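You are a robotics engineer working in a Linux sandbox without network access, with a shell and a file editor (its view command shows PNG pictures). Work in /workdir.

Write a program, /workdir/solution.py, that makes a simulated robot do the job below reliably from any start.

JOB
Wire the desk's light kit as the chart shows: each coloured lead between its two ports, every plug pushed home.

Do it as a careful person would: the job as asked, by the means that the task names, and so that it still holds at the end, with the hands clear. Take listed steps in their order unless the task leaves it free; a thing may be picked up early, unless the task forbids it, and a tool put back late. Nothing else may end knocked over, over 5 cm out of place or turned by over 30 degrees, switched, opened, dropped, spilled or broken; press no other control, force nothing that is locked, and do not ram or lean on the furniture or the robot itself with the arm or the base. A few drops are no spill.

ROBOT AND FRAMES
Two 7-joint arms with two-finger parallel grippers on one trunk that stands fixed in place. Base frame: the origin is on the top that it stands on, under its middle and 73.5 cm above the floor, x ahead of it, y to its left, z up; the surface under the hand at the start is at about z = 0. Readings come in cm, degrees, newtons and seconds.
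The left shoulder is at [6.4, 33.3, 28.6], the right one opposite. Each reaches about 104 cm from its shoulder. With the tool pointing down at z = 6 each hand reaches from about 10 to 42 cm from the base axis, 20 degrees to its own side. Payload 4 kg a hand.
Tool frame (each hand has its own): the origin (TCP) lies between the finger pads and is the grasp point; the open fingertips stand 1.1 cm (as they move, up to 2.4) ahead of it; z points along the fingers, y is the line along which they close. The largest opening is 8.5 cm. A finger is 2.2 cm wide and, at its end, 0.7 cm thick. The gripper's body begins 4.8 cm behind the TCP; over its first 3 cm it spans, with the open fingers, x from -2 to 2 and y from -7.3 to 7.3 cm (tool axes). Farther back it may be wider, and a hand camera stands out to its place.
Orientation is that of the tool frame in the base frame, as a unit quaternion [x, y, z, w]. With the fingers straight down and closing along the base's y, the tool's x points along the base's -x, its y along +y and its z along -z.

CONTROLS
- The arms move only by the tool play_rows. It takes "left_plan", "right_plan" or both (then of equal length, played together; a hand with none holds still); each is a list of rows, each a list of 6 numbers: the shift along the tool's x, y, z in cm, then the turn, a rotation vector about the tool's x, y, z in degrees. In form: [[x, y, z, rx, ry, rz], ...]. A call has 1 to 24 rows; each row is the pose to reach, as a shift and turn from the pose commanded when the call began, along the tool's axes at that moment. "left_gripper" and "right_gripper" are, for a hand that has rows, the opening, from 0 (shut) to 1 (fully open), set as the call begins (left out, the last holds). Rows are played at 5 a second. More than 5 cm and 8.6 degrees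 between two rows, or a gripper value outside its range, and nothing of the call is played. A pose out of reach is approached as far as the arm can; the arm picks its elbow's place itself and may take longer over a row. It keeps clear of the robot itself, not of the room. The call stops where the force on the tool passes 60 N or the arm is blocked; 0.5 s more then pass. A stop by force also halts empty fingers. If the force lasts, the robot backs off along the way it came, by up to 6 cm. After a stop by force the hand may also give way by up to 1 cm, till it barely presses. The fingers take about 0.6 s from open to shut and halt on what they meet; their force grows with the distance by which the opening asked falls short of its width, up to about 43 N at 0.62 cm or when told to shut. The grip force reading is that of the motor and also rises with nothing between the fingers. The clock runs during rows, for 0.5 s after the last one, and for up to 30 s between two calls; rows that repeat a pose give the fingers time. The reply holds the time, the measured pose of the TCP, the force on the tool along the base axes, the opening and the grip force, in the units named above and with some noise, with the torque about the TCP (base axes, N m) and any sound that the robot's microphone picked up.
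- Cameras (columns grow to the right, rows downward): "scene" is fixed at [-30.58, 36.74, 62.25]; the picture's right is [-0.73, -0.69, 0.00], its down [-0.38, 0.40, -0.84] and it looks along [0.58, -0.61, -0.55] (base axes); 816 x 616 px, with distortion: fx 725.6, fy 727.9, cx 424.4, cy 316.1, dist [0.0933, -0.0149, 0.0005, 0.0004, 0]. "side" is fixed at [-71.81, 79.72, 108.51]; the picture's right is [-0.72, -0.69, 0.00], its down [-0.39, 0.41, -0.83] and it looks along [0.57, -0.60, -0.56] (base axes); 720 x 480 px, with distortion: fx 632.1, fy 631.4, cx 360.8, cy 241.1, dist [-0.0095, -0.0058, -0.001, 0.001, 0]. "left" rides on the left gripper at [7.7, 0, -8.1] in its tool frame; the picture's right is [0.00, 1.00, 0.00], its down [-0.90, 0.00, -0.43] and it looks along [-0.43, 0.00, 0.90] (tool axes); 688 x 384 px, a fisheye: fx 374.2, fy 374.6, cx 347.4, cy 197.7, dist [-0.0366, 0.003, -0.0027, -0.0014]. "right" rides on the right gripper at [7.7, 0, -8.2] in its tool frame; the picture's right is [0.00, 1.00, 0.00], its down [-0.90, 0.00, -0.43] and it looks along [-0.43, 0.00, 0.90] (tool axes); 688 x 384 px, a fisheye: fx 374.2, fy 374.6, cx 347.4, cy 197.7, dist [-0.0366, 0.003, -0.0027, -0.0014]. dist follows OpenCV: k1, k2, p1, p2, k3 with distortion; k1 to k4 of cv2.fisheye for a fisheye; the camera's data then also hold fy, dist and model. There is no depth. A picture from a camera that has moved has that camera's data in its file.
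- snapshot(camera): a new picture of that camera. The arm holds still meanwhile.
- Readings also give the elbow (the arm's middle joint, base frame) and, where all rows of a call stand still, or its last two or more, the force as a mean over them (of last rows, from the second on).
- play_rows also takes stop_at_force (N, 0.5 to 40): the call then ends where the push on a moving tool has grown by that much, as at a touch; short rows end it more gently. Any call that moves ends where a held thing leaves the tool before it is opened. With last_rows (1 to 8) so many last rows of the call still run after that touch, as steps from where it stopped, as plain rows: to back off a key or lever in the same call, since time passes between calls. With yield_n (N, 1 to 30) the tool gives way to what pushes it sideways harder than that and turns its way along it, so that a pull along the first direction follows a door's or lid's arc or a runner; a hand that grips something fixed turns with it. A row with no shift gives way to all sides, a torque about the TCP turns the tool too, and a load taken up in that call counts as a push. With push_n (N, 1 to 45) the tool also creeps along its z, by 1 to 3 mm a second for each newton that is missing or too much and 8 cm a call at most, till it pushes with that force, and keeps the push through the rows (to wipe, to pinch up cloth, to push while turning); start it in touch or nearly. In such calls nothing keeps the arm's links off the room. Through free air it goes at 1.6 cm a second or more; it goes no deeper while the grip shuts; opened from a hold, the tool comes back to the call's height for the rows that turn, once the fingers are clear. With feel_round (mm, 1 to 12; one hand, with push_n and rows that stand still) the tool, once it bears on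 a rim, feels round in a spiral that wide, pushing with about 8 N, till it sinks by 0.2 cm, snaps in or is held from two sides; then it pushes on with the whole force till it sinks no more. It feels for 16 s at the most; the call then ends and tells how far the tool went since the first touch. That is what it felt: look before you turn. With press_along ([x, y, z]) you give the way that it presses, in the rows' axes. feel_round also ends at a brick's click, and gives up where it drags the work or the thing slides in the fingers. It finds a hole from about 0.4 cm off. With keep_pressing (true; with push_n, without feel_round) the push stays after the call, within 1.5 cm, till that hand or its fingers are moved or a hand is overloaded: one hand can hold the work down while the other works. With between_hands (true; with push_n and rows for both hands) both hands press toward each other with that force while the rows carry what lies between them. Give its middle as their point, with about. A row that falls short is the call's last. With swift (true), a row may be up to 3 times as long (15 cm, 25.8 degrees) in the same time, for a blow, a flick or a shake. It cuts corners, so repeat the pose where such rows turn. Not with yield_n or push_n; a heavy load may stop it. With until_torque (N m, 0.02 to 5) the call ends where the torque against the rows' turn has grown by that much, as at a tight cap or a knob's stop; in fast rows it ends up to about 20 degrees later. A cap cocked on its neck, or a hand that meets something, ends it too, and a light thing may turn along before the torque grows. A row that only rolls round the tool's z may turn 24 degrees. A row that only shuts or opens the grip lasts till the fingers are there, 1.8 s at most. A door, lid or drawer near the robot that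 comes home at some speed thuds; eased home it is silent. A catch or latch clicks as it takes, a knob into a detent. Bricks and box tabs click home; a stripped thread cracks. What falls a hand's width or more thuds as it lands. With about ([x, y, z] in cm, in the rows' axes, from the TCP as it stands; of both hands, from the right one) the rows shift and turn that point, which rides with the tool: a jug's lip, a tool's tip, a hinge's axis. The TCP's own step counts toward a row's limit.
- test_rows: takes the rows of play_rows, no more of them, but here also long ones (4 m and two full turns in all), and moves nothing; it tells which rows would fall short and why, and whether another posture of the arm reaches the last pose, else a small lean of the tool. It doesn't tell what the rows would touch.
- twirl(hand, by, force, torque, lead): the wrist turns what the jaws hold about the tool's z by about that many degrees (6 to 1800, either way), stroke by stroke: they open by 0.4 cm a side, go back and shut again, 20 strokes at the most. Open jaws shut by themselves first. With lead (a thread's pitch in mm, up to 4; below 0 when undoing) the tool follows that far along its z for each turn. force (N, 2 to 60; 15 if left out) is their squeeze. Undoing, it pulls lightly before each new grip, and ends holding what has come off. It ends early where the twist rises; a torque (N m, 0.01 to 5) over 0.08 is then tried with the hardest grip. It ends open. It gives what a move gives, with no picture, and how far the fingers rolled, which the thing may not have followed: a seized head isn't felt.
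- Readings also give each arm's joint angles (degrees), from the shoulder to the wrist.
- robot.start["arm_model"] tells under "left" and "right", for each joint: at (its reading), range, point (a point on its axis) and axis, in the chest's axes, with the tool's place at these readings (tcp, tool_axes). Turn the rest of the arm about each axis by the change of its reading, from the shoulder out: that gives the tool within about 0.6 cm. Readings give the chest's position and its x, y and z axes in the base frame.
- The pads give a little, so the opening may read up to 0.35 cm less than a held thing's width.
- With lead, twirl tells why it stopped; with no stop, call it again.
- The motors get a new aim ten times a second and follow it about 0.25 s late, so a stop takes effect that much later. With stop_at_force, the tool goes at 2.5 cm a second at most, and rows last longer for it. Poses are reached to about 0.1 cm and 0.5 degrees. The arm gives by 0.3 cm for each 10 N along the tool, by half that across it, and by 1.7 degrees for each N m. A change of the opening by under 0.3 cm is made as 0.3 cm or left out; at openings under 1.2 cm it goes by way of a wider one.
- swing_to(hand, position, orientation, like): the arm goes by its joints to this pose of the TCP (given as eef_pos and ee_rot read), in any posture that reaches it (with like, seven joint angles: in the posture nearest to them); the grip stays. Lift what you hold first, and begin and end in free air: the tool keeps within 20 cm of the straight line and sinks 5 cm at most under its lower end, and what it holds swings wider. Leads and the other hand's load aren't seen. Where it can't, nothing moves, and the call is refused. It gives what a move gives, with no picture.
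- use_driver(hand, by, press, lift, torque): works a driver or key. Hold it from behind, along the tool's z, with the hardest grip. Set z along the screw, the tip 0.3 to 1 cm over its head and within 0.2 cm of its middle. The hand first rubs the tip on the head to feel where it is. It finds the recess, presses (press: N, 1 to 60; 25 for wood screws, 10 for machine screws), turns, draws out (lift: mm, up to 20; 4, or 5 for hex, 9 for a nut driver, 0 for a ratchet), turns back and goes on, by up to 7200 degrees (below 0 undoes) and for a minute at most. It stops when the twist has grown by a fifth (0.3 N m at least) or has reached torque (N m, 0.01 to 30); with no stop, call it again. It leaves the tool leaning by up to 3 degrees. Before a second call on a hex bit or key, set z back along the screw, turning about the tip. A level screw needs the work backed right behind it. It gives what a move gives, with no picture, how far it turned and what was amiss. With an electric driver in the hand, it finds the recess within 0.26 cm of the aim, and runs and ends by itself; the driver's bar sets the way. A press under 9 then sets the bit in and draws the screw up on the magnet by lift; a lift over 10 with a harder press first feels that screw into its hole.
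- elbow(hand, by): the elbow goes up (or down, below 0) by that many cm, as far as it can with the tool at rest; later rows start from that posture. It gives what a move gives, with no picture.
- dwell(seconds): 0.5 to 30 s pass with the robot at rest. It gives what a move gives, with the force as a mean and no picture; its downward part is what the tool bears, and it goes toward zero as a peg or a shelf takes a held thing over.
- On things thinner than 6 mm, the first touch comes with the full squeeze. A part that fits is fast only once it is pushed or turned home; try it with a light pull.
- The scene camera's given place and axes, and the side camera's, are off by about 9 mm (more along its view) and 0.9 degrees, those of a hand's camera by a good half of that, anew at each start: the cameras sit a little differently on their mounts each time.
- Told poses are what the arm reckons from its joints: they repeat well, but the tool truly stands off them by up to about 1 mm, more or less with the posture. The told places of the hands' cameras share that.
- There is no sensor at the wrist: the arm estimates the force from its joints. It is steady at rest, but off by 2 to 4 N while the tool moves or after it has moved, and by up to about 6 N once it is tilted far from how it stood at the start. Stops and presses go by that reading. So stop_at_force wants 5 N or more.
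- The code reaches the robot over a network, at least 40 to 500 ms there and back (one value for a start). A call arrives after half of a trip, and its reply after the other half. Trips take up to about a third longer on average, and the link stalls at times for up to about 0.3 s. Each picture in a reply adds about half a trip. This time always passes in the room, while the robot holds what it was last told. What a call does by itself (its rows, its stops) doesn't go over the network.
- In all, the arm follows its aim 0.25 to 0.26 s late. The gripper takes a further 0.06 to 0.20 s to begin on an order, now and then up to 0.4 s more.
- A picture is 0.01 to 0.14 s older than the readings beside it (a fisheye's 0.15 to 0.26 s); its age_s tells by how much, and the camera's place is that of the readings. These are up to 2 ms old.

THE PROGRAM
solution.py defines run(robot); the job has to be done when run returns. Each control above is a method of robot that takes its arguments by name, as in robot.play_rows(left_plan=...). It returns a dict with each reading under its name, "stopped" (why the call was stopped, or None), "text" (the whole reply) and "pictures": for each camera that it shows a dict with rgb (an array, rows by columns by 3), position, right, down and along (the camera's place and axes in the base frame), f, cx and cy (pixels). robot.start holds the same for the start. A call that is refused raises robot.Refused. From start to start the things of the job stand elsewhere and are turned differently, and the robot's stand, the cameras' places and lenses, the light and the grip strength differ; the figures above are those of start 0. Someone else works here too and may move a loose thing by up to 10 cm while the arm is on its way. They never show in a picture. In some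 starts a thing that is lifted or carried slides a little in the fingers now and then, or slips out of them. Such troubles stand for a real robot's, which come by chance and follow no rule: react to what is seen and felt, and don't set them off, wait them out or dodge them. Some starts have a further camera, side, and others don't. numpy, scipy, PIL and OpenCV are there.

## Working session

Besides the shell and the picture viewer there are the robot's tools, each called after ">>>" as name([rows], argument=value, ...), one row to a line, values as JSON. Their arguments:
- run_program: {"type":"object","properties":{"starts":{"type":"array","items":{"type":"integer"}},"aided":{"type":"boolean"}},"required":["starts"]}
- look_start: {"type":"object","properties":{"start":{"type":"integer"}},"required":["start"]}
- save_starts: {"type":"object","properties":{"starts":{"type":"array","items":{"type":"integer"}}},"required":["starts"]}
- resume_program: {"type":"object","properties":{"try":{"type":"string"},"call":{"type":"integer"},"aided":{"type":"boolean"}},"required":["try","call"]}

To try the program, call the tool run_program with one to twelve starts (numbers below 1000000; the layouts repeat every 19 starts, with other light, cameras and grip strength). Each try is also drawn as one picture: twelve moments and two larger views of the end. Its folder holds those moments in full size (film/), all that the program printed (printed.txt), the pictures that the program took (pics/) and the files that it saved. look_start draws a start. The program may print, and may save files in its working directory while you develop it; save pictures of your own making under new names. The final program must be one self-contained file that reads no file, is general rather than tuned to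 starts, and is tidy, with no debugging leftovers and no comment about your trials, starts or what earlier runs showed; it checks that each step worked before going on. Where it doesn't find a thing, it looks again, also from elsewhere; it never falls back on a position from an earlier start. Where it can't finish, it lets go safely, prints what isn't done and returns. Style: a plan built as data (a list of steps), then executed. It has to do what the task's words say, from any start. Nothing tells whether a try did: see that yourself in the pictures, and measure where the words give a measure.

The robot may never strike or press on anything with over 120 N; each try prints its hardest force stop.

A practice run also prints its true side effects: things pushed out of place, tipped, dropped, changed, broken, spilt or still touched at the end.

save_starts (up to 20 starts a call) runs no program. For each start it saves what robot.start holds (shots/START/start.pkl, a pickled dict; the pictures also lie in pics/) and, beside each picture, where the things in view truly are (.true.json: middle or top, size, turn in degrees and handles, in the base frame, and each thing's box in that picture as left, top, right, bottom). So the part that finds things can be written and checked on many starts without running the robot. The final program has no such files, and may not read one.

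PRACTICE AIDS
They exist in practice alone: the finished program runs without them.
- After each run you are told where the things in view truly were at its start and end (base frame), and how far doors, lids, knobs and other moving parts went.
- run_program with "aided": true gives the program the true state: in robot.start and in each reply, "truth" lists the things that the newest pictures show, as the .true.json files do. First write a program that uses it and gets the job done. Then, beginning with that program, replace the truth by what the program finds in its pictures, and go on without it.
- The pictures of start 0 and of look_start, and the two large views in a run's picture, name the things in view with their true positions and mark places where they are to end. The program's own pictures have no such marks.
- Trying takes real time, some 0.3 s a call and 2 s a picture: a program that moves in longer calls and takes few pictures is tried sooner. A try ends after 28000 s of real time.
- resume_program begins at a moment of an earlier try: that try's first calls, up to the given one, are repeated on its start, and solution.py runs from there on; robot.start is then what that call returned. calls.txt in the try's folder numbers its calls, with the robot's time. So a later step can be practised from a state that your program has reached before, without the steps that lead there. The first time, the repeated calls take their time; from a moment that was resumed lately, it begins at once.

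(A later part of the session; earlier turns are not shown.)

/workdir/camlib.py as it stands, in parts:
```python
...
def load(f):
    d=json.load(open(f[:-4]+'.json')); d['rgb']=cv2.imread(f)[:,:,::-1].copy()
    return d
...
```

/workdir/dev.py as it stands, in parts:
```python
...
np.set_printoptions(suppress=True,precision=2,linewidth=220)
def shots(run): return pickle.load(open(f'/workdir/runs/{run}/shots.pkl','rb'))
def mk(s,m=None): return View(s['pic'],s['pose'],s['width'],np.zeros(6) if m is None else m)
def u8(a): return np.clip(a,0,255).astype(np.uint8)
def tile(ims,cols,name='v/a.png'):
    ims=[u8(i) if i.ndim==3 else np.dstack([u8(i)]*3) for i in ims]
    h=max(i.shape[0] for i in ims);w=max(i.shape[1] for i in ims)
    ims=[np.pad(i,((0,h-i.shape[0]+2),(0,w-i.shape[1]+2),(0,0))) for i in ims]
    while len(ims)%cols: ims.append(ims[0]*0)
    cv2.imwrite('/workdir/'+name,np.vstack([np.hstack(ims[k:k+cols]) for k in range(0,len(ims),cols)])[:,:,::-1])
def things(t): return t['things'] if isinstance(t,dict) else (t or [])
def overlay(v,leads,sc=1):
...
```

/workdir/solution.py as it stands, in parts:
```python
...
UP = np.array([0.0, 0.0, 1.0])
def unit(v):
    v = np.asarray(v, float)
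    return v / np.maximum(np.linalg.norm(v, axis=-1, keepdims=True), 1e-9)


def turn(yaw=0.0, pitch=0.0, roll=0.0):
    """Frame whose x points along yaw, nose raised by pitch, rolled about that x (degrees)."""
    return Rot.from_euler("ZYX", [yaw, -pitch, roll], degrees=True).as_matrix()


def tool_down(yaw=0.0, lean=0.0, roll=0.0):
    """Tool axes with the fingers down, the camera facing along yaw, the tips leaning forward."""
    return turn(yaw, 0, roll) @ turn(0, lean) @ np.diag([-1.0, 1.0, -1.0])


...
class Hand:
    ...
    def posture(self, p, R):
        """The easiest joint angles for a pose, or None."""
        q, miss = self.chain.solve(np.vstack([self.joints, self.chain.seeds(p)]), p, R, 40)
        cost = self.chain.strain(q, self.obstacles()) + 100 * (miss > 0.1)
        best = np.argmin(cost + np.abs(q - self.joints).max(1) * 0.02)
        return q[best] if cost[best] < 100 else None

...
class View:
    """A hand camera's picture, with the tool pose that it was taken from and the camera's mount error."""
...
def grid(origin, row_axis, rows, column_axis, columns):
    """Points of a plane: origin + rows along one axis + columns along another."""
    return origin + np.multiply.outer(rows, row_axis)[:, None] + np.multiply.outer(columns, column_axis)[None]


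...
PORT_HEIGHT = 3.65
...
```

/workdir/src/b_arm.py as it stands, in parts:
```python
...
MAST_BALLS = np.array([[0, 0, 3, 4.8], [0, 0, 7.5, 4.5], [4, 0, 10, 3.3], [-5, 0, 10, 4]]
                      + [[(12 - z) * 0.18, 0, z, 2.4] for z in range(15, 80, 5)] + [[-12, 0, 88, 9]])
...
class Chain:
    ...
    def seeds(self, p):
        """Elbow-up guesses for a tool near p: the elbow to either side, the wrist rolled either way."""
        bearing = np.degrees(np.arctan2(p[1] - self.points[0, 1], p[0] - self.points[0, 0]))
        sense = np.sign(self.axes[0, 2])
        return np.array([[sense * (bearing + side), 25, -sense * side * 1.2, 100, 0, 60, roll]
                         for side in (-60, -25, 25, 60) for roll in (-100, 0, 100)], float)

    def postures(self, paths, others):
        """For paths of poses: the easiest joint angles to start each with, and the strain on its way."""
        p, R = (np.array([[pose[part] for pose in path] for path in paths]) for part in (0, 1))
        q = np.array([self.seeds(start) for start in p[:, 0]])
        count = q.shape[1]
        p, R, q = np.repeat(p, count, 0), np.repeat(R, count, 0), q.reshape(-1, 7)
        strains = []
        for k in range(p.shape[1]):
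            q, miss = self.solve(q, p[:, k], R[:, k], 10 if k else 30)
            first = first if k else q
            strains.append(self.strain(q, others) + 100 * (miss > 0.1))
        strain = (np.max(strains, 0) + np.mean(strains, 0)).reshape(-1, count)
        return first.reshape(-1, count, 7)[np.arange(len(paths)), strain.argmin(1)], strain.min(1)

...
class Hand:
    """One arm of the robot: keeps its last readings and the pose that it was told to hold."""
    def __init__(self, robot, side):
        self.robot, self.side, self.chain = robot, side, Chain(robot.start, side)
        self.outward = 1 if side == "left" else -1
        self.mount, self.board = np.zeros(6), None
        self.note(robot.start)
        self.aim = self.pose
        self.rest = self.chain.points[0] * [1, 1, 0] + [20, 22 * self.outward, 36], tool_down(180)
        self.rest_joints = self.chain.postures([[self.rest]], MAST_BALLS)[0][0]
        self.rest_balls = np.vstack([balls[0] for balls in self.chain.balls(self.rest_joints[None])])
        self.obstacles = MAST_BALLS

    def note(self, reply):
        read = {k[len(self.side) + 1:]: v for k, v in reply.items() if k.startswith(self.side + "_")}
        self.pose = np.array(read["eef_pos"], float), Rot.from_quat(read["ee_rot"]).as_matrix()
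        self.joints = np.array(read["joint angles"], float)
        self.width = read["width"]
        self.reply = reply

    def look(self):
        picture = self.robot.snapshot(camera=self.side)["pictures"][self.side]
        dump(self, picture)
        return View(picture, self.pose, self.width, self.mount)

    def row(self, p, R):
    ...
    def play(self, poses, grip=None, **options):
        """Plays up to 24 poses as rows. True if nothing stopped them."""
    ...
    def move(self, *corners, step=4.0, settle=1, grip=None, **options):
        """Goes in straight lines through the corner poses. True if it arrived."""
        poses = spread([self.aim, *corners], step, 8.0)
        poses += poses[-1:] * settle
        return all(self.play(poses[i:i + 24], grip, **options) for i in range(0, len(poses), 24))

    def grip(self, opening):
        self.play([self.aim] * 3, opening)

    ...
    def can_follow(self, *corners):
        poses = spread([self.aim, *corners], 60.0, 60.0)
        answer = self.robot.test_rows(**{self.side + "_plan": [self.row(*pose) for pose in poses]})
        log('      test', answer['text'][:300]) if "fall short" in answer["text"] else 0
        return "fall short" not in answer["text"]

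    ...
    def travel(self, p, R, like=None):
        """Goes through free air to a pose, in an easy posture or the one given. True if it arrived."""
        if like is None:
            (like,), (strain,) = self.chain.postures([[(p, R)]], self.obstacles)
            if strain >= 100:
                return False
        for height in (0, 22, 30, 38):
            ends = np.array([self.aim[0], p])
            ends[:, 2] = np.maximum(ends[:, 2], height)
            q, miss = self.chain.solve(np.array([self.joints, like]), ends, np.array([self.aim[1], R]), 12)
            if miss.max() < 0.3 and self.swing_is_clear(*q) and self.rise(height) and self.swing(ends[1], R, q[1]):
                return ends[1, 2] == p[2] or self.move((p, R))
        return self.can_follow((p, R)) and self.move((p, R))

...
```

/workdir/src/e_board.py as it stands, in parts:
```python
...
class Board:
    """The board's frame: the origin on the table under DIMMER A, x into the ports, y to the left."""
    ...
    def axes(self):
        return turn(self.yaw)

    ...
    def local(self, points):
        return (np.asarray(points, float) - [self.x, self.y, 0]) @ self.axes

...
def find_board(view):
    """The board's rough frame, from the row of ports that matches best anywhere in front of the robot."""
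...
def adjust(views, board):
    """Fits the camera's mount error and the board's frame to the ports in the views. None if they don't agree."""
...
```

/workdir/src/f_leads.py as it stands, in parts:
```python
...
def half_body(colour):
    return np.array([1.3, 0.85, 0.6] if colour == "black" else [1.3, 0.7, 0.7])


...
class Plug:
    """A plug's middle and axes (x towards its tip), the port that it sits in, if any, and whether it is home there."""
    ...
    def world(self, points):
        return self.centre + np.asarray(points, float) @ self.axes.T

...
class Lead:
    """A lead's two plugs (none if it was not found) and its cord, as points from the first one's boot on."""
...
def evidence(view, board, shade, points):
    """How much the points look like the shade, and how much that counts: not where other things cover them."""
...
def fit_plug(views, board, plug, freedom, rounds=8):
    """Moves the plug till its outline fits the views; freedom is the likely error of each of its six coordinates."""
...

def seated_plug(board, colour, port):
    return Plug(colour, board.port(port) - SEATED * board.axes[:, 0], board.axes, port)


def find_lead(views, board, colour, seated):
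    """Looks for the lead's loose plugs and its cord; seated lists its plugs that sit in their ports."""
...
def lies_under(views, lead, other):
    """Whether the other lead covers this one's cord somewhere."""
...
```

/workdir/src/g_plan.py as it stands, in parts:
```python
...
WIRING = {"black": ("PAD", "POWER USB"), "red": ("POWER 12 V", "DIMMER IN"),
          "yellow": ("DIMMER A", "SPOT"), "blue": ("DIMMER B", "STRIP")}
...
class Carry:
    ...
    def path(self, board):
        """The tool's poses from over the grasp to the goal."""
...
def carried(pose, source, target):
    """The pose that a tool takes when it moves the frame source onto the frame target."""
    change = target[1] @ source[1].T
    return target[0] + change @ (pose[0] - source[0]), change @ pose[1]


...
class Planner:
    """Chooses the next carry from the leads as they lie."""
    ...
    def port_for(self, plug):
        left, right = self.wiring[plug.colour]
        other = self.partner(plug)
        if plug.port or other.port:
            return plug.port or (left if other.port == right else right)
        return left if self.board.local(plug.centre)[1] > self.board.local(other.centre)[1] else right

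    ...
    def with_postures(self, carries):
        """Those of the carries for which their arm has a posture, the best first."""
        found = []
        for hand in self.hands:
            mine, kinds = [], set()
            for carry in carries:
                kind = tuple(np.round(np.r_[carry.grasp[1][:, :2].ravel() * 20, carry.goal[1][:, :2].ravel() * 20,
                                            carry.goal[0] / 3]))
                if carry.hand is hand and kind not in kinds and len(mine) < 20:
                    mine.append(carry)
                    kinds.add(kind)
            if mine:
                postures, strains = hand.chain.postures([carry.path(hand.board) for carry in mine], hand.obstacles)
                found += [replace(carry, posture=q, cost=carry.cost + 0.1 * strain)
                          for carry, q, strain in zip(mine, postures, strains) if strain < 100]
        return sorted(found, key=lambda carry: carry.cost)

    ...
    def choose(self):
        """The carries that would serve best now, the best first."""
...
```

```bash
cd /workdir && mkdir -p old && mv src/x_*.py old/ && python - <<'E'
import re
p='src/b_arm.py';s=open(p).read()
s=s.replace('''        picture = self.robot.snapshot(camera=self.side)["pictures"][self.side]
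        dump(self, picture)
        return View(picture, self.pose, self.width, self.mount)
''','''        reply = self.robot.snapshot(camera=self.side)
        dump(self, reply)
        return View(reply["pictures"][self.side], self.pose, self.width, self.mount)
''')
s=s.replace('''    def postures(self, paths, others):
        """For paths of poses: the easiest joint angles to start each with, and the strain on its way."""
        p, R = (np.array([[pose[part] for pose in path] for path in paths]) for part in (0, 1))
        q = np.array([self.seeds(start) for start in p[:, 0]])
''','''    def postures(self, paths, others, now):
        """For paths of poses: the easiest joint angles to start each with, coming from now, and the strain on its way."""
        p, R = (np.array([[pose[part] for pose in path] for path in paths]) for part in (0, 1))
        q = np.array([np.vstack([self.seeds(start), now]) for start in p[:, 0]])
''')
s=s.replace('''        strain = (np.max(strains, 0) + np.mean(strains, 0)).reshape(-1, count)
''','''        strain = (np.max(strains, 0) + np.mean(strains, 0) + 0.015 * abs(first - now).max(1)).reshape(-1, count)
''')
s=s.replace("self.chain.postures([[self.rest]], MAST_BALLS)","self.chain.postures([[self.rest]], MAST_BALLS, self.joints)")
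s=s.replace("self.chain.postures([[(p, R)]], self.obstacles)","self.chain.postures([[(p, R)]], self.obstacles, self.joints)")
s=s.replace('''        self.reply = reply
''','''        self.clicked = self.clicked or "snap" in str(reply.get("heard"))
        self.reply = reply
''')
s=s.replace("self.mount, self.board = np.zeros(6), None","self.mount, self.board, self.clicked = np.zeros(6), None, False")
open(p,'w').write(s)
p='src/g_plan.py';s=open(p).read()
s=s.replace("hand.chain.postures([carry.path(hand.board) for carry in mine], hand.obstacles)","hand.chain.postures([x.path(hand.board) for x in mine], hand.obstacles, hand.joints)")
open(p,'w').write(s)
E
cat > src/h_job.py <<'E'


# ---------------------------------------------------------------- the steps

# Places of a hand's camera: along the board's x and y (y mirrored for the right hand), height, yaw, lean.
PORT_VIEWS = [(-15, 12, 20, 0, 12), (-15, -6, 20, 0, 12), (-13, -8, 19, 50, 8), (-11, -8, 20, 90, 0),
              (-11, 14, 20, -90, 0), (-13, 16, 19, -45, 8), (-16, 3, 22, 20, 12), (-14, -14, 21, 0, 10)]
MOST_CARRIES = 45


class Setback(Exception):
    """A step did not come off."""


def require(condition, trouble):
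    if not condition:
        raise Setback(trouble)


def camera_at(p, R):
    """The tool pose that puts the hand's camera at p."""
    return p - R @ [7.7, 0, -8.15], R


class Job:
    """The steps of the job, and what is known between them. A step may return further steps to be done next."""

    def __init__(self, robot):
        self.left, self.right = self.hands = [Hand(robot, side) for side in ("left", "right")]
        for hand, other in (self.hands, self.hands[::-1]):
            hand.obstacles = np.vstack([MAST_BALLS, other.rest_balls])
        self.hand, self.calibrated = self.left, []
        self.leads, self.under, self.clicked, self.tries = {}, {}, set(), Counter()
        self.carry = self.held = None

    def missing(self):
        """The ports whose plugs were not seen to be home at the last look."""
        home = {plug.port for lead in self.leads.values() for plug in lead.plugs if plug.home}
        return [(colour, port) for colour, ports in WIRING.items() for port in ports if port not in home]

    def park(self):
        require(self.hand.travel(*self.hand.rest, self.hand.rest_joints), "the arm did not get to its resting place")

    def use(self, hand):
        """Hands the desk over to this arm."""
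        if hand is not self.hand:
            self.park()
            self.hand = hand

    def calibrate(self):
        """Finds the board, and how this hand's camera sits on its mount, from views of the empty ports."""
        hand, views = self.hand, []
        hand.board = hand.board or next((other.board for other in self.calibrated), None)
        for x, y in [(17, -12), (14, 4), (20, -28), (11, -14), (24, -10)]:
            if hand.board is None and hand.travel(*camera_at([x, y, 20], tool_down(0, 12))):
                views = [hand.look()]
                hand.board = find_board(views[0])
        for count, (x, y, z, yaw, lean) in enumerate(PORT_VIEWS if hand.board else [], 1):
            place = hand.board.world([x, y * hand.outward, z])
            place[1] = np.clip(place[1], hand.base[1] - 56, hand.base[1] + 56)
            if hand.travel(*camera_at(place, tool_down(yaw * hand.outward, lean))):
                views.append(hand.look())
            if count >= 5 and (fit := adjust(views, hand.board)):
                hand.mount, hand.board = fit
                self.calibrated.append(hand)
                return
        hand.board = None

    def plugged(self, views, colour):
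        """The plugs of this colour that are seen in their ports."""
        board, found = self.hand.board, []
        for port in WIRING[colour]:
            home = seated_plug(board, colour, port)
            plug = fit_plug(views, board, home, [0.5, 0.05, 0, 0, 0, 1])
            short = (home.centre - plug.centre) @ board.axes[:, 0]
            log('   port', port, round(plug.quality, 2), round(short, 2), port in self.clicked)
            if plug.quality > (0.45 if port in self.clicked else 0.75) and short < 1:
                found.append(replace(plug, home=short < (0.25 if port in self.clicked else 0.1)))
            else:
                self.clicked.discard(port)
        return found

    def survey(self):
        """Looks down on the desk till all the leads are made out, or there is no further place to look from."""
        require(self.calibrated, "the kit's board was not found")
        if self.hand not in self.calibrated:
            self.use(self.calibrated[0])
        hand, board, views = self.hand, self.hand.board, []
        for stations in ([(-1, 15, 36), (-1, -13, 36)], [(-6, 28, 32), (-6, 1, 32), (-6, -26, 32)]):
            places = board.world(stations)
            places[:, 1] = np.clip(places[:, 1], hand.base[1] - 58, hand.base[1] + 58)
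            for place in places[::1 if hand.aim[0][1] > places[:, 1].mean() else -1]:
                if hand.travel(*camera_at(place, tool_down(180, -5))):
                    views.append(hand.look())
            require(views, "the arm did not get over the desk")
            self.leads = {colour: find_lead(views, board, colour, self.plugged(views, colour)) for colour in WIRING}
            if all(lead.plugs and all(x.home or x.quality > 0.7 for x in lead.plugs) for lead in self.leads.values()):
                break
        found = {colour: lead for colour, lead in self.leads.items() if lead.plugs}
        self.under = {colour: {other for other in found if other != colour and lies_under(views, lead, found[other])}
                      for colour, lead in found.items()}
        log('  under', self.under)

    def decide(self):
        """Lists the steps of the next carry; none once the job is done."""
        if not self.missing() or sum(self.tries.values()) >= MOST_CARRIES:
            return []
        planner = Planner(self.calibrated, self.hand, WIRING, self.leads, self.under, self.tries)
        ways = planner.choose()
        if not ways:
            self.tries["look"] += 1
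            other = self.calibrated[self.calibrated.index(self.hand) - 1]
            return [(self.use, other), (self.survey,), (self.decide,)] if self.tries["look"] < 4 else []
        first = ways[0]
        self.tries[planner.port_for(first.plug), "plug" if first.port else "shift"] += 1
        log('CARRY', first.plug.colour, first.port, first.hand.side, first.plug.centre, round(first.plug.yaw), 'grasp', first.grasp[0], first.grasp[1][:, 2], 'goal', first.goal[0], first.cord_point, round(first.cost, 1), first.opening, first.roll, first.posture.round())
        middle = [(self.bring,), (self.push_home,)] if first.port else [(self.bring,), (self.set_down,)]
        return [(self.use, first.hand), (self.approach, [way for way in ways if way.hand is first.hand][:4]),
                (self.take_aim,), (self.pinch,), *middle, (self.let_go,), (self.survey,), (self.decide,)]

    def approach(self, ways):
        """Goes over the plug, for the first of these ways that the arm can follow to its end."""
        for self.carry in ways:
            hover, *rest = self.carry.path(self.hand.board)
            if self.hand.travel(*hover, self.carry.posture) and self.hand.can_follow(*rest):
                return
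        raise Setback("the arm can't follow the way")

    def take_aim(self):
        """Checks from close by that the lead still lies there, and corrects the grasp."""
        hand, carry = self.hand, self.carry
        view, old = hand.look(), carry.plug
        if carry.cord_point is None:
            plug = fit_plug([view], hand.board, old, [0.4, 0.4, 0, 0, 0, 8])
            log('    aim', plug.centre - old.centre, round(plug.yaw - old.yaw, 1), round(plug.quality, 2))
            require(plug.quality > 0.65 and np.linalg.norm(plug.centre - old.centre) < 0.9, "the plug is not where it was")
            carry.plug, carry.grasp = plug, carried(carry.grasp, (old.centre, old.axes), (plug.centre, plug.axes))
        else:
            p, R = carry.grasp
            offset = cord_offset(view, hand.board, old.colour, carry.cord_point, R[:, 1])
            log('    aim cord', offset)
            require(offset is not None, "the cord is not where it was")
            carry.grasp = p + offset * R[:, 1], R

    def pinch(self):
        hand, carry = self.hand, self.carry
        p, R = carry.grasp
        hand.move((p - 6 * R[:, 2], R), grip=carry.opening, settle=3)
        hand.move((p, R), step=0.4, stop_at_force=7)
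        require(np.linalg.norm(hand.pose[0] - p) < 0.25, "the fingers came down on something")
        hand.grip(0)
        self.held = Plug(carry.plug.colour, (carry.plug.centre - hand.pose[0]) @ R * [1, 0, 1], R.T @ carry.plug.axes)
        require(self.has_hold(), "the fingers did not close on what they were meant to")

    def has_hold(self):
        if self.carry.cord_point is not None:
            return 0.12 < self.hand.width < 0.8
        return abs(self.hand.width - 2 * half_body(self.held.colour)[1]) < 0.22

    def bring(self):
        """Lifts what is held and takes it over its goal, giving up if the cord is caught on something."""
        arrived = self.hand.move(*self.carry.path(self.hand.board)[2:-1], step=0.5, stop_at_force=12)
        require(self.has_hold(), "it slipped out of the fingers")
        require(arrived, "the lead is caught")

    def set_down(self):
        self.hand.move(self.carry.goal, step=0.4, stop_at_force=7)
        self.held = None

    def line_up(self):
        """Looks how the plug sits in the fingers. Gives the tool pose at which it is home."""
        hand, (p, R) = self.hand, self.hand.pose
        believed = replace(self.held, centre=p + R @ self.held.centre, axes=R @ self.held.axes)
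        plug = fit_plug([hand.look()], hand.board, believed, [0.3, 0, 0.15, 0, 5, 0])
        log('    held', (plug.centre - believed.centre) @ believed.axes, Rot.from_matrix(believed.axes.T @ plug.axes).as_rotvec(degrees=True), round(plug.quality, 2), 'believed', believed.centre)
        require(plug.quality > 0.4, "the plug is not seen in the fingers")
        home = seated_plug(hand.board, plug.colour, self.carry.port)
        return carried((p, R), (plug.centre, plug.axes), (home.centre, home.axes @ turn(roll=self.carry.roll)))

    def push_home(self):
        """Sets the plug to the port, feels for the hole if it bears on the rim, and pushes till it clicks."""
        hand, inward = self.hand, self.hand.board.axes[:, 0]
        for _ in range(3):
            lookout = hand.aim
            goal, R = self.line_up()

            def short():
                return (goal - hand.pose[0]) @ inward

            hand.clicked = False
            hand.move((goal - 1.7 * inward, R), step=0.5, stop_at_force=12)
            hand.move((goal + 0.3 * inward, R), step=0.2, stop_at_force=7)
            log('    touch', round(short(), 2))
            if short() > 0.6 and self.has_hold():
                hand.play([hand.aim] * 5, push_n=25, feel_round=4, press_along=(inward @ R).tolist())
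                log('    felt', round(short(), 2), hand.pose[0] - goal)
            if short() < 0.75 and not hand.clicked and self.has_hold():
                hand.move((hand.pose[0] + (short() + 2) * inward, R), step=0.2, stop_at_force=26)
                log('    pushed', round(short(), 2))
            hand.move((hand.pose[0], R), settle=0)
            require(self.has_hold(), "it slipped out of the fingers")
            if hand.clicked:
                self.clicked.add(self.carry.port)
            if hand.clicked or short() < 0.1:
                self.held = None
                return
            require(hand.move((hand.pose[0] - 1.5 * inward, R), lookout, step=0.4, stop_at_force=30), "the plug is stuck")
        raise Setback("the plug did not go in")

    def put_back(self):
        """After a setback, lays what the fingers still hold where it came from."""
        hand = self.hand
        if self.held is not None and hand.width > 0.12:
            (p, R), (back, facing) = hand.aim, self.carry.grasp
            if self.carry.plug.port:
                back = back - hand.board.axes[:, 0] * 5 - UP * (PORT_HEIGHT - half_body(self.held.colour)[2])
            if np.linalg.norm(p - back) > 0.5:
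                high = max(p[2], back[2] + 2)
                p = p - hand.board.axes[:, 0] * np.clip(hand.board.local(p)[0] + 4, 0, 2) * bool(self.carry.port)
                hand.move((p, R), (np.r_[back[:2], high], facing), (back, facing), step=0.5, stop_at_force=12)
        self.held = None

    def let_go(self):
        """Opens the fingers no more than is needed and takes them up out of the leads."""
        hand = self.hand
        if hand.width < 1.9:
            hand.grip(max(hand.width + 1.0, self.carry.opening if self.carry else 0))
        p, R = hand.aim
        if p[2] < 10:
            hand.move((p - 2 * R[:, 2], R), (np.r_[(p - 2 * R[:, 2])[:2], 12], R), step=1.5, settle=0)
        hand.move((np.r_[hand.aim[0][:2], max(hand.aim[0][2], 16)], R), grip=8.5, settle=0)


def run(robot):
    job = Job(robot)
    plan = [(job.use, job.right), (job.calibrate,), (job.use, job.left), (job.calibrate,), (job.survey,), (job.decide,)]
    recovery = [(job.put_back,), (job.let_go,), (job.survey,), (job.decide,)]
    setbacks = 0
    while plan:
        step, *arguments = plan.pop(0)
        log(' step', step.__name__, job.hand.side, round(job.hand.reply['clock']))
        try:
            plan = (step(*arguments) or []) + plan
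        except (Setback, robot.Refused) as setback:
            print(f"{step.__name__}: {setback}")
            log('SETBACK', step.__name__, setback)
            setbacks += 1
            plan = list(recovery if setbacks < 30 else recovery[:2] if setbacks == 30 else [])
    job.hand.travel(*job.hand.rest, job.hand.rest_joints)
    for colour, port in job.missing():
        print(f"Not done: the {colour} plug is not home in {port}.")
    if not job.missing():
        print("All four leads are wired as the chart shows, with every plug home.")
E
python - <<'E'
p='/workdir/src/b_arm.py';s=open(p).read()
s=s.replace('''        self.rest = self.chain.points[0] * [1, 1, 0] + [20, 22 * self.outward, 36], tool_down(180)
''','''        self.base = self.chain.points[0] * [1, 1, 0]
        self.rest = self.base + [20, 22 * self.outward, 36], tool_down(180)
''')
open(p,'w').write(s)
p='/workdir/src/f_leads.py';s=open(p).read()
s=s.replace('''def seated_plug(''','''def cord_offset(view, board, colour, point, across):
    """How far the cord lies to the side of a point. None if it is not close by."""
    offsets = np.arange(-1.2, 1.21, 0.05)
    points = grid(point, across, offsets, unit(np.cross(across, UP)), np.linspace(-0.8, 0.8, 9))
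    seen, weight = evidence(view, board, "dark" if colour == "black" else colour, points)
    profile = ndimage.gaussian_filter1d((seen * weight).sum(1) / (weight.sum(1) + 1), 3)
    k = np.argmax(profile - 0.15 * abs(offsets))
    return offsets[k] if profile[k] > 0.35 and abs(offsets[k]) < 0.9 else None


def seated_plug(''')
open(p,'w').write(s)
E
cat > src/y_dev.py <<'E'


import pickle, time, os, traceback
LOG = open("log.txt", "w")
SHOTS = []
np.set_printoptions(suppress=True, precision=2, linewidth=220)
def log(*a): print(*a, file=LOG, flush=True)
def dump(hand, reply):
    import inspect
    tag = inspect.stack()[2].function
    pic = dict(reply["pictures"][hand.side]); pic["rgb"] = cv2.imencode(".png", pic["rgb"])[1]
    T = reply.get("truth"); T = T["things"] if isinstance(T, dict) else T
    s = dict(tag=tag, side=hand.side, pic=pic, pose=hand.pose, width=hand.width, truth=T, q=hand.joints, mount=hand.mount,
             board=hand.board and (hand.board.x, hand.board.y, hand.board.yaw))
    with open("shots.stream", "ab") as f: pickle.dump(s, f)
    SHOTS.append(0)
    log("    SHOT", len(SHOTS) - 1, tag, [(t["name"][:3], t["centre"], round((t["yaw"] + 270) % 360 - 180), t["tilt"]) for t in T or [] if "plug" in t["name"]] if tag != "calibrate" else "")
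_run = run
def run(robot):
    try: _run(robot)
    except BaseException:
        log(traceback.format_exc()); raise
E
cat > build.py <<'E'
import glob,sys,re
final=len(sys.argv)>1
s=''.join(open(f).read() for f in sorted(glob.glob('/workdir/src/[a-w]_*.py')))
if final:
    s=''.join(l for l in s.splitlines(True) if not re.match(r'\s*(log|dump)\(',l))
else: s+=open('/workdir/src/y_dev.py').read()
compile(s,'solution.py','exec')
open('/workdir/solution.py','w').write(s)
print(len(s.splitlines()),'lines')
E
python - <<'E'
p='/workdir/dev.py';s=open(p).read()
s=s.replace('''def shots(run): return pickle.load(open(f'/workdir/runs/{run}/shots.pkl','rb'))''','''def shots(run):
    d=f'/workdir/runs/{run}/'
    if os.path.exists(d+'shots.pkl'): return pickle.load(open(d+'shots.pkl','rb'))
    S=[];f=open(d+'shots.stream','rb')
    while True:
        try: s=pickle.load(f)
        except Exception: return S
        s['pic']['rgb']=cv2.imdecode(s['pic']['rgb'],1);S.append(s)''')
s=s.replace("np.zeros(6) if m is None else m)","s.get('mount',np.zeros(6)) if m is None else m)")
open(p,'w').write(s)
E
python build.py && python - <<'E'
# in-hand fit on the old data
import os;os.chdir('/workdir')
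from dev import *
for run in ('007_start0','007_start19'):
  S=shots(run)
  B=Board(32.48,-15.95,0);ims=[]
  for i,s in enumerate(S):
    if s['tag']=='pre':
        p,R=s['pose'];T=[t for t in things(s['truth']) if 'plug' in t['name']]
        t=min(T,key=lambda t:np.linalg.norm(np.array(t['centre'])-p))
        pl=Plug(t['name'].split()[0],np.array(t['centre']),turn(0));v=mk(s)
        f=fit_plug([v],B,pl,[.3,.3,.15,0,5,0]);print(run,i,pl.colour,f.centre-pl.centre,Rot.from_matrix(f.axes).as_rotvec(degrees=True),round(f.quality,2))
        ims.append(overlay(v,[Lead(pl.colour,[f])],3)[600:1100,800:1300])
tile(ims,3)
E
```

```text
1299 lines
007_start0 3 red [ 0.26  0.12 -0.07] [ 0.   -0.89  0.  ] 0.99
007_start0 9 red [ 0.18  0.16 -0.04] [ 0.   -0.68  0.  ] 0.99
007_start0 15 black [ 0.21  0.17 -0.1 ] [ 0.  -1.5  0. ] 0.96
007_start0 21 black [-0.02  0.09 -0.12] [ 0.   -4.99  0.  ] 0.92
007_start0 27 yellow [ 0.17  0.19 -0.07] [ 0.   -0.57  0.  ] 0.93
007_start0 33 yellow [ 0.23  0.07 -0.07] [ 0.   -0.88  0.  ] 0.94
007_start19 3 red [ 0.52 -0.01 -0.13] [ 0.   -1.63  0.  ] 0.99
007_start19 9 red [ 0.37 -0.01 -0.08] [ 0.   -0.98  0.  ] 0.83
007_start19 15 black [ 0.46  0.08 -0.18] [ 0.   -2.13  0.  ] 0.95
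007_start19 21 black [ 0.51  0.05 -0.16] [ 0.   -2.93  0.  ] 0.95
007_start19 27 yellow [ 0.57 -0.04 -0.14] [ 0.   -2.08  0.  ] 0.93
007_start19 33 yellow [ 0.49 -0.08 -0.14] [ 0.   -1.24  0.  ] 0.94
```

View /workdir/v/a.png

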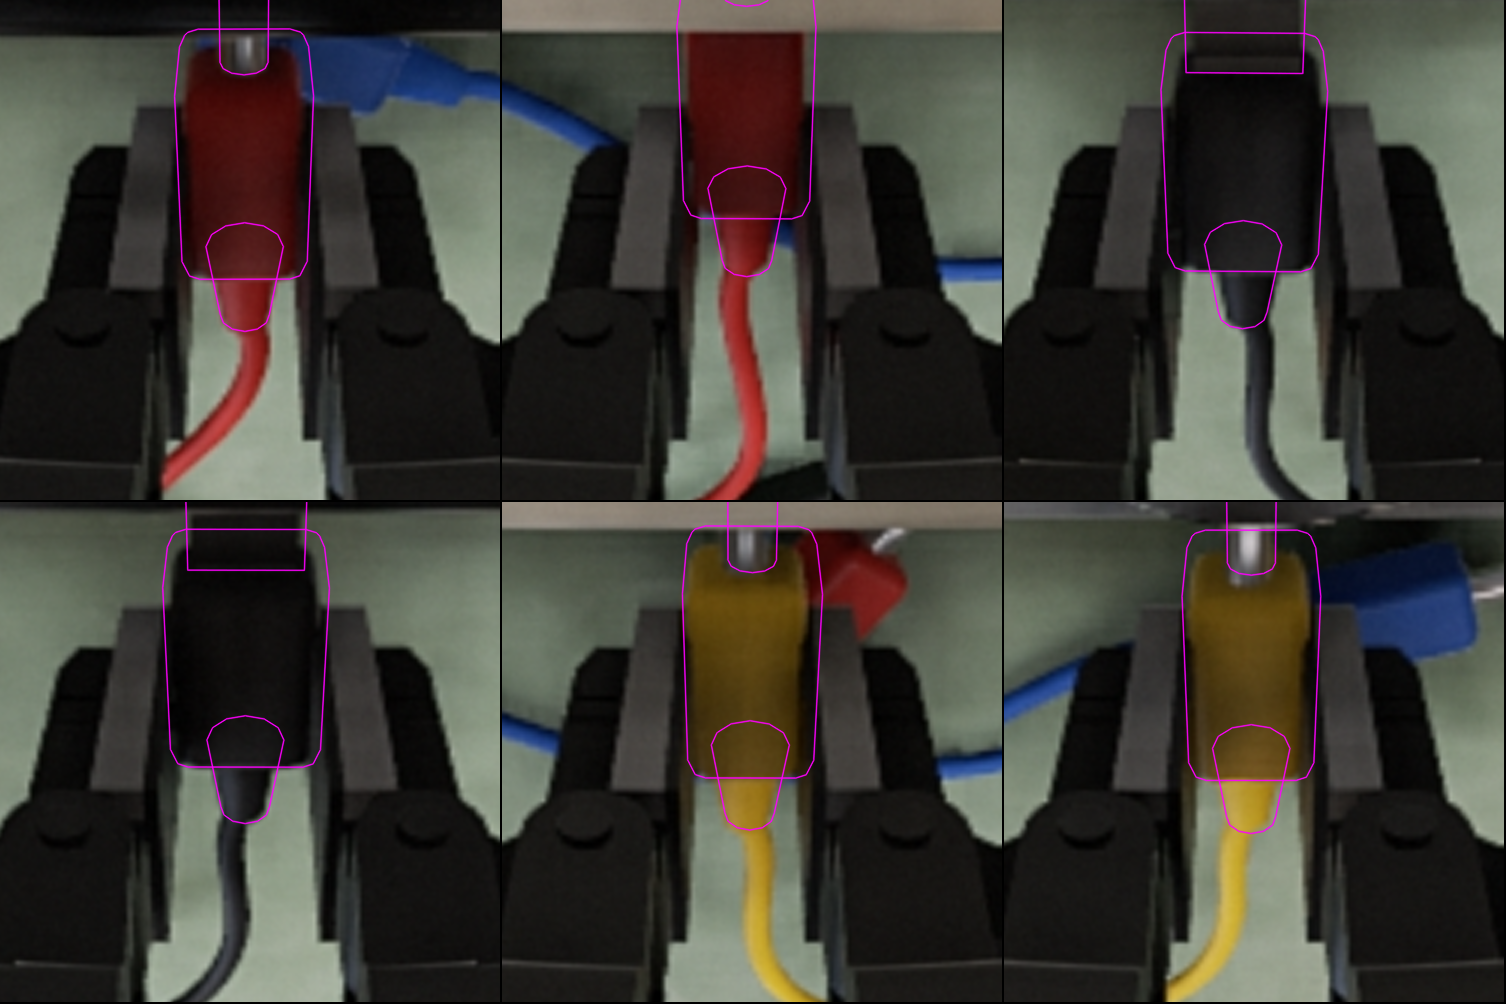

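>>> run_program(starts=[0,1,12], aided=true)

```text
start 0: the program crashed; ended at 429 s after 157 calls; force stops 0; side effects: none; picture: runs/008_start0/film.png
truly, at the start (base frame, cm): black lead middle [15.4, -0.6, 0.3]; black plug middle [17.2, 11.8, 0.6], turned -13.0 degrees; black plug middle [19.2, -12.5, 0.6], turned -158.0 degrees; red lead middle [21.1, 1.2, 0.3]; red plug middle [23.9, 13.4, 0.7], turned -17.0 degrees; red plug middle [23.9, -11.0, 0.7], turned -163.0 degrees; yellow lead middle [18.2, -31.8, 0.3]; yellow plug middle [20.0, -19.5, 0.7], turned -12.0 degrees; yellow plug middle [22.0, -43.8, 0.7], turned -158.0 degrees; blue lead middle [26.5, -16.4, 0.3]; blue plug middle [29.9, -4.3, 0.7], turned -20.0 degrees; blue plug middle [28.7, -28.7, 0.7], turned -166.0 degrees; amber bulb middle [41.5, -56.3, 4.7], turned -90.0 degrees; white bulb middle [33.5, -56.3, 4.7], turned -90.0 degrees; amber bulb middle [25.5, -56.3, 4.7], turned -90.0 degrees; end cap middle [42.5, -62.8, 1.4], turned -90.0 degrees
truly, at the end (base frame, cm): black lead middle [23.8, 6.7, 3.3]; black plug middle [31.0, 11.0, 3.8], turned -90.0 degrees; black plug middle [31.0, 2.2, 3.7], turned -91.0 degrees; red lead middle [21.8, -6.3, 1.7]; red plug middle [21.1, 5.2, 0.7], turned -10.0 degrees; red plug middle [31.0, -11.5, 3.8], turned -90.0 degrees; yellow lead middle [21.3, -20.8, 1.7]; yellow plug middle [31.0, -16.0, 3.8], turned -90.0 degrees; yellow plug middle [18.9, -32.3, 0.7], turned 179.0 degrees; blue lead middle [26.5, -16.4, 0.3]; blue plug middle [29.9, -4.3, 0.7], turned -20.0 degrees; blue plug middle [28.7, -28.7, 0.7], turned -166.0 degrees; amber bulb middle [25.5, -56.3, 4.7], turned -90.0 degrees; white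 bulb middle [17.5, -56.3, 4.7], turned -90.0 degrees; white bulb middle [33.5, -56.3, 4.7], turned -90.0 degrees; trolley base middle [30.5, 46.0, 2.1], turned -90.0 degrees
push_home: the plug did not go in
Traceback (most recent call last):
  File "solution.py", line 1297, in run
    try: _run(robot)
         ~~~~^^^^^^^
  File "solution.py", line 1267, in run
    plan = (step(*arguments) or []) + plan
            ~~~~^^^^^^^^^^^^
  File "solution.py", line 1133, in decide
    ways = planner.choose()
  File "solution.py", line 946, in choose
    ways = self.shifts(other, self.loops[plug.colour]) or ways
           ~~~~~~~~~~~^^^^^^^^^^^^^^^^^^^^^^^^^^^^^^^^
  File "solution.py", line 997, in shifts
    for cost, i, pose, opening in self.handholds(plug, now, balls)[:30]:
                                  ~~~~~~~~~~~~~~^^^^^^^^^^^^^^^^^^
  File "solution.py", line 1011, in handholds
    for i in [len(line) - 1] * (plug.quality > 0.7) + list(range(len(line) - 3, 5, -1)):
             ~~~~~~~~~~~~~~~~^~~~~~~~~~~~~~~~~~~~~~
TypeError: can't multiply sequence by non-int of type 'numpy.bool'

start 1: the program crashed; ended at 190 s after 72 calls; force stops 0; side effects: none; picture: runs/008_start1/film.png
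truly, at the start (base frame, cm): black lead middle [13.1, -7.1, 0.3]; black plug middle [14.0, 5.4, 0.6], turned -9.0 degrees; black plug middle [17.6, -18.7, 0.6], turned -154.0 degrees; red lead middle [15.7, 3.5, 0.3]; red plug middle [19.4, 15.6, 0.7], turned -22.0 degrees; red plug middle [17.2, -8.6, 0.7], turned -168.0 degrees; yellow lead middle [27.4, -17.6, 0.3]; yellow plug middle [30.0, -5.3, 0.7], turned -16.0 degrees; yellow plug middle [30.3, -29.7, 0.7], turned -162.0 degrees; blue lead middle [25.9, -26.1, 0.4]; blue plug middle [28.1, -13.8, 0.7], turned -13.0 degrees; blue plug middle [29.0, -38.2, 0.7], turned -161.0 degrees; amber bulb middle [41.5, -51.3, 4.7], turned -90.0 degrees; white bulb middle [33.5, -51.3, 4.7], turned -90.0 degrees; amber bulb middle [25.5, -51.3, 4.7], turned -90.0 degrees; end cap middle [42.5, -57.8, 1.4], turned -90.0 degrees
truly, at the end (base frame, cm): black lead middle [20.0, 3.2, 1.8]; black plug middle [9.7, 6.3, 0.6], turned 43.0 degrees; black plug middle [31.0, 7.2, 3.7], turned -89.0 degrees; red lead middle [19.8, -0.8, 1.5]; red plug middle [31.0, 1.2, 3.7], turned -90.0 degrees; red plug middle [15.8, -10.3, 0.7], turned -179.0 degrees; yellow lead middle [27.4, -17.6, 0.3]; yellow plug middle [30.0, -5.3, 0.7], turned -16.0 degrees; yellow plug middle [30.3, -29.7, 0.7], turned -162.0 degrees; blue lead middle [25.9, -26.1, 0.4]; blue plug middle [28.1, -13.8, 0.7], turned -13.0 degrees; blue plug middle [29.0, -38.2, 0.7], turned -161.0 degrees; amber bulb middle [25.5, -51.3, 4.7], turned -90.0 degrees; trolley base middle [30.5, 51.0, 2.1], turned -90.0 degrees; white bulb middle [17.5, -51.3, 4.7], turned -90.0 degrees; white bulb middle [33.5, -51.3, 4.7], turned -90.0 degrees
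Traceback (most recent call last):
  File "solution.py", line 1297, in run
    try: _run(robot)
         ~~~~^^^^^^^
  File "solution.py", line 1267, in run
    plan = (step(*arguments) or []) + plan
            ~~~~^^^^^^^^^^^^
  File "solution.py", line 1133, in decide
    ways = planner.choose()
  File "solution.py", line 942, in choose
    ways = self.shifts(plug)
  File "solution.py", line 997, in shifts
    for cost, i, pose, opening in self.handholds(plug, now, balls)[:30]:
                                  ~~~~~~~~~~~~~~^^^^^^^^^^^^^^^^^^
  File "solution.py", line 1011, in handholds
    for i in [len(line) - 1] * (plug.quality > 0.7) + list(range(len(line) - 3, 5, -1)):
             ~~~~~~~~~~~~~~~~^~~~~~~~~~~~~~~~~~~~~~
TypeError: can't multiply sequence by non-int of type 'numpy.bool'

start 12: the program crashed; ended at 254 s after 104 calls; force stops 0; side effects: none; picture: runs/008_start12/film.png
truly, at the start (base frame, cm): black lead middle [25.0, -13.2, 0.3]; black plug middle [27.8, -1.0, 0.6], turned -17.0 degrees; black plug middle [27.8, -25.4, 0.6], turned -163.0 degrees; red lead middle [18.5, -10.5, 0.3]; red plug middle [23.4, 1.0, 0.7], turned -27.0 degrees; red plug middle [19.1, -23.0, 0.7], turned -173.0 degrees; yellow lead middle [17.5, -45.0, 0.3]; yellow plug middle [19.6, -32.7, 0.7], turned -14.0 degrees; yellow plug middle [20.9, -57.0, 0.7], turned -160.0 degrees; blue lead middle [24.6, -46.1, 0.3]; blue plug middle [29.5, -34.6, 0.7], turned -27.0 degrees; blue plug middle [25.2, -58.6, 0.7], turned -173.0 degrees; amber bulb middle [41.5, -71.3, 4.7], turned -90.0 degrees; white bulb middle [33.5, -71.3, 4.7], turned -90.0 degrees; amber bulb middle [25.5, -71.3, 4.7], turned -90.0 degrees; end cap middle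 [42.5, -77.8, 1.4], turned -90.0 degrees
truly, at the end (base frame, cm): black lead middle [25.0, -13.2, 0.3]; black plug middle [27.8, -1.0, 0.6], turned -17.0 degrees; black plug middle [27.8, -25.4, 0.6], turned -163.0 degrees; red lead middle [20.6, -18.4, 1.6]; red plug middle [31.0, -18.8, 3.7], turned -90.0 degrees; red plug middle [19.3, -26.4, 0.7], turned -152.0 degrees; yellow lead middle [20.6, -38.7, 1.7]; yellow plug middle [17.9, -28.1, 0.7], turned -4.0 degrees; yellow plug middle [31.0, -42.0, 3.8], turned -90.0 degrees; blue lead middle [23.5, -43.3, 1.6]; blue plug middle [28.6, -34.6, 0.7], turned -53.0 degrees; blue plug middle [31.0, -48.1, 3.8], turned -90.0 degrees; castor socket middle [28.4, 5.0, 2.0], turned -90.0 degrees; castor socket middle [33.0, 5.0, 2.0], turned -90.0 degrees; castor holder middle [29.8, 56.7, 1.7], turned -90.0 degrees; castor socket middle [28.4, 9.4, 2.0], turned -90.0 degrees
take_aim: the plug is not where it was
Traceback (most recent call last):
  File "solution.py", line 1297, in run
    try: _run(robot)
         ~~~~^^^^^^^
  File "solution.py", line 1267, in run
    plan = (step(*arguments) or []) + plan
            ~~~~^^^^^^^^^^^^
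  File "solution.py", line 1133, in decide
    ways = planner.choose()
  File "solution.py", line 942, in choose
    ways = self.shifts(plug)
  File "solution.py", line 997, in shifts
    for cost, i, pose, opening in self.handholds(plug, now, balls)[:30]:
                                  ~~~~~~~~~~~~~~^^^^^^^^^^^^^^^^^^
  File "solution.py", line 1011, in handholds
    for i in [len(line) - 1] * (plug.quality > 0.7) + list(range(len(line) - 3, 5, -1)):
             ~~~~~~~~~~~~~~~~^~~~~~~~~~~~~~~~~~~~~~
TypeError: can't multiply sequence by non-int of type 'numpy.bool'
```

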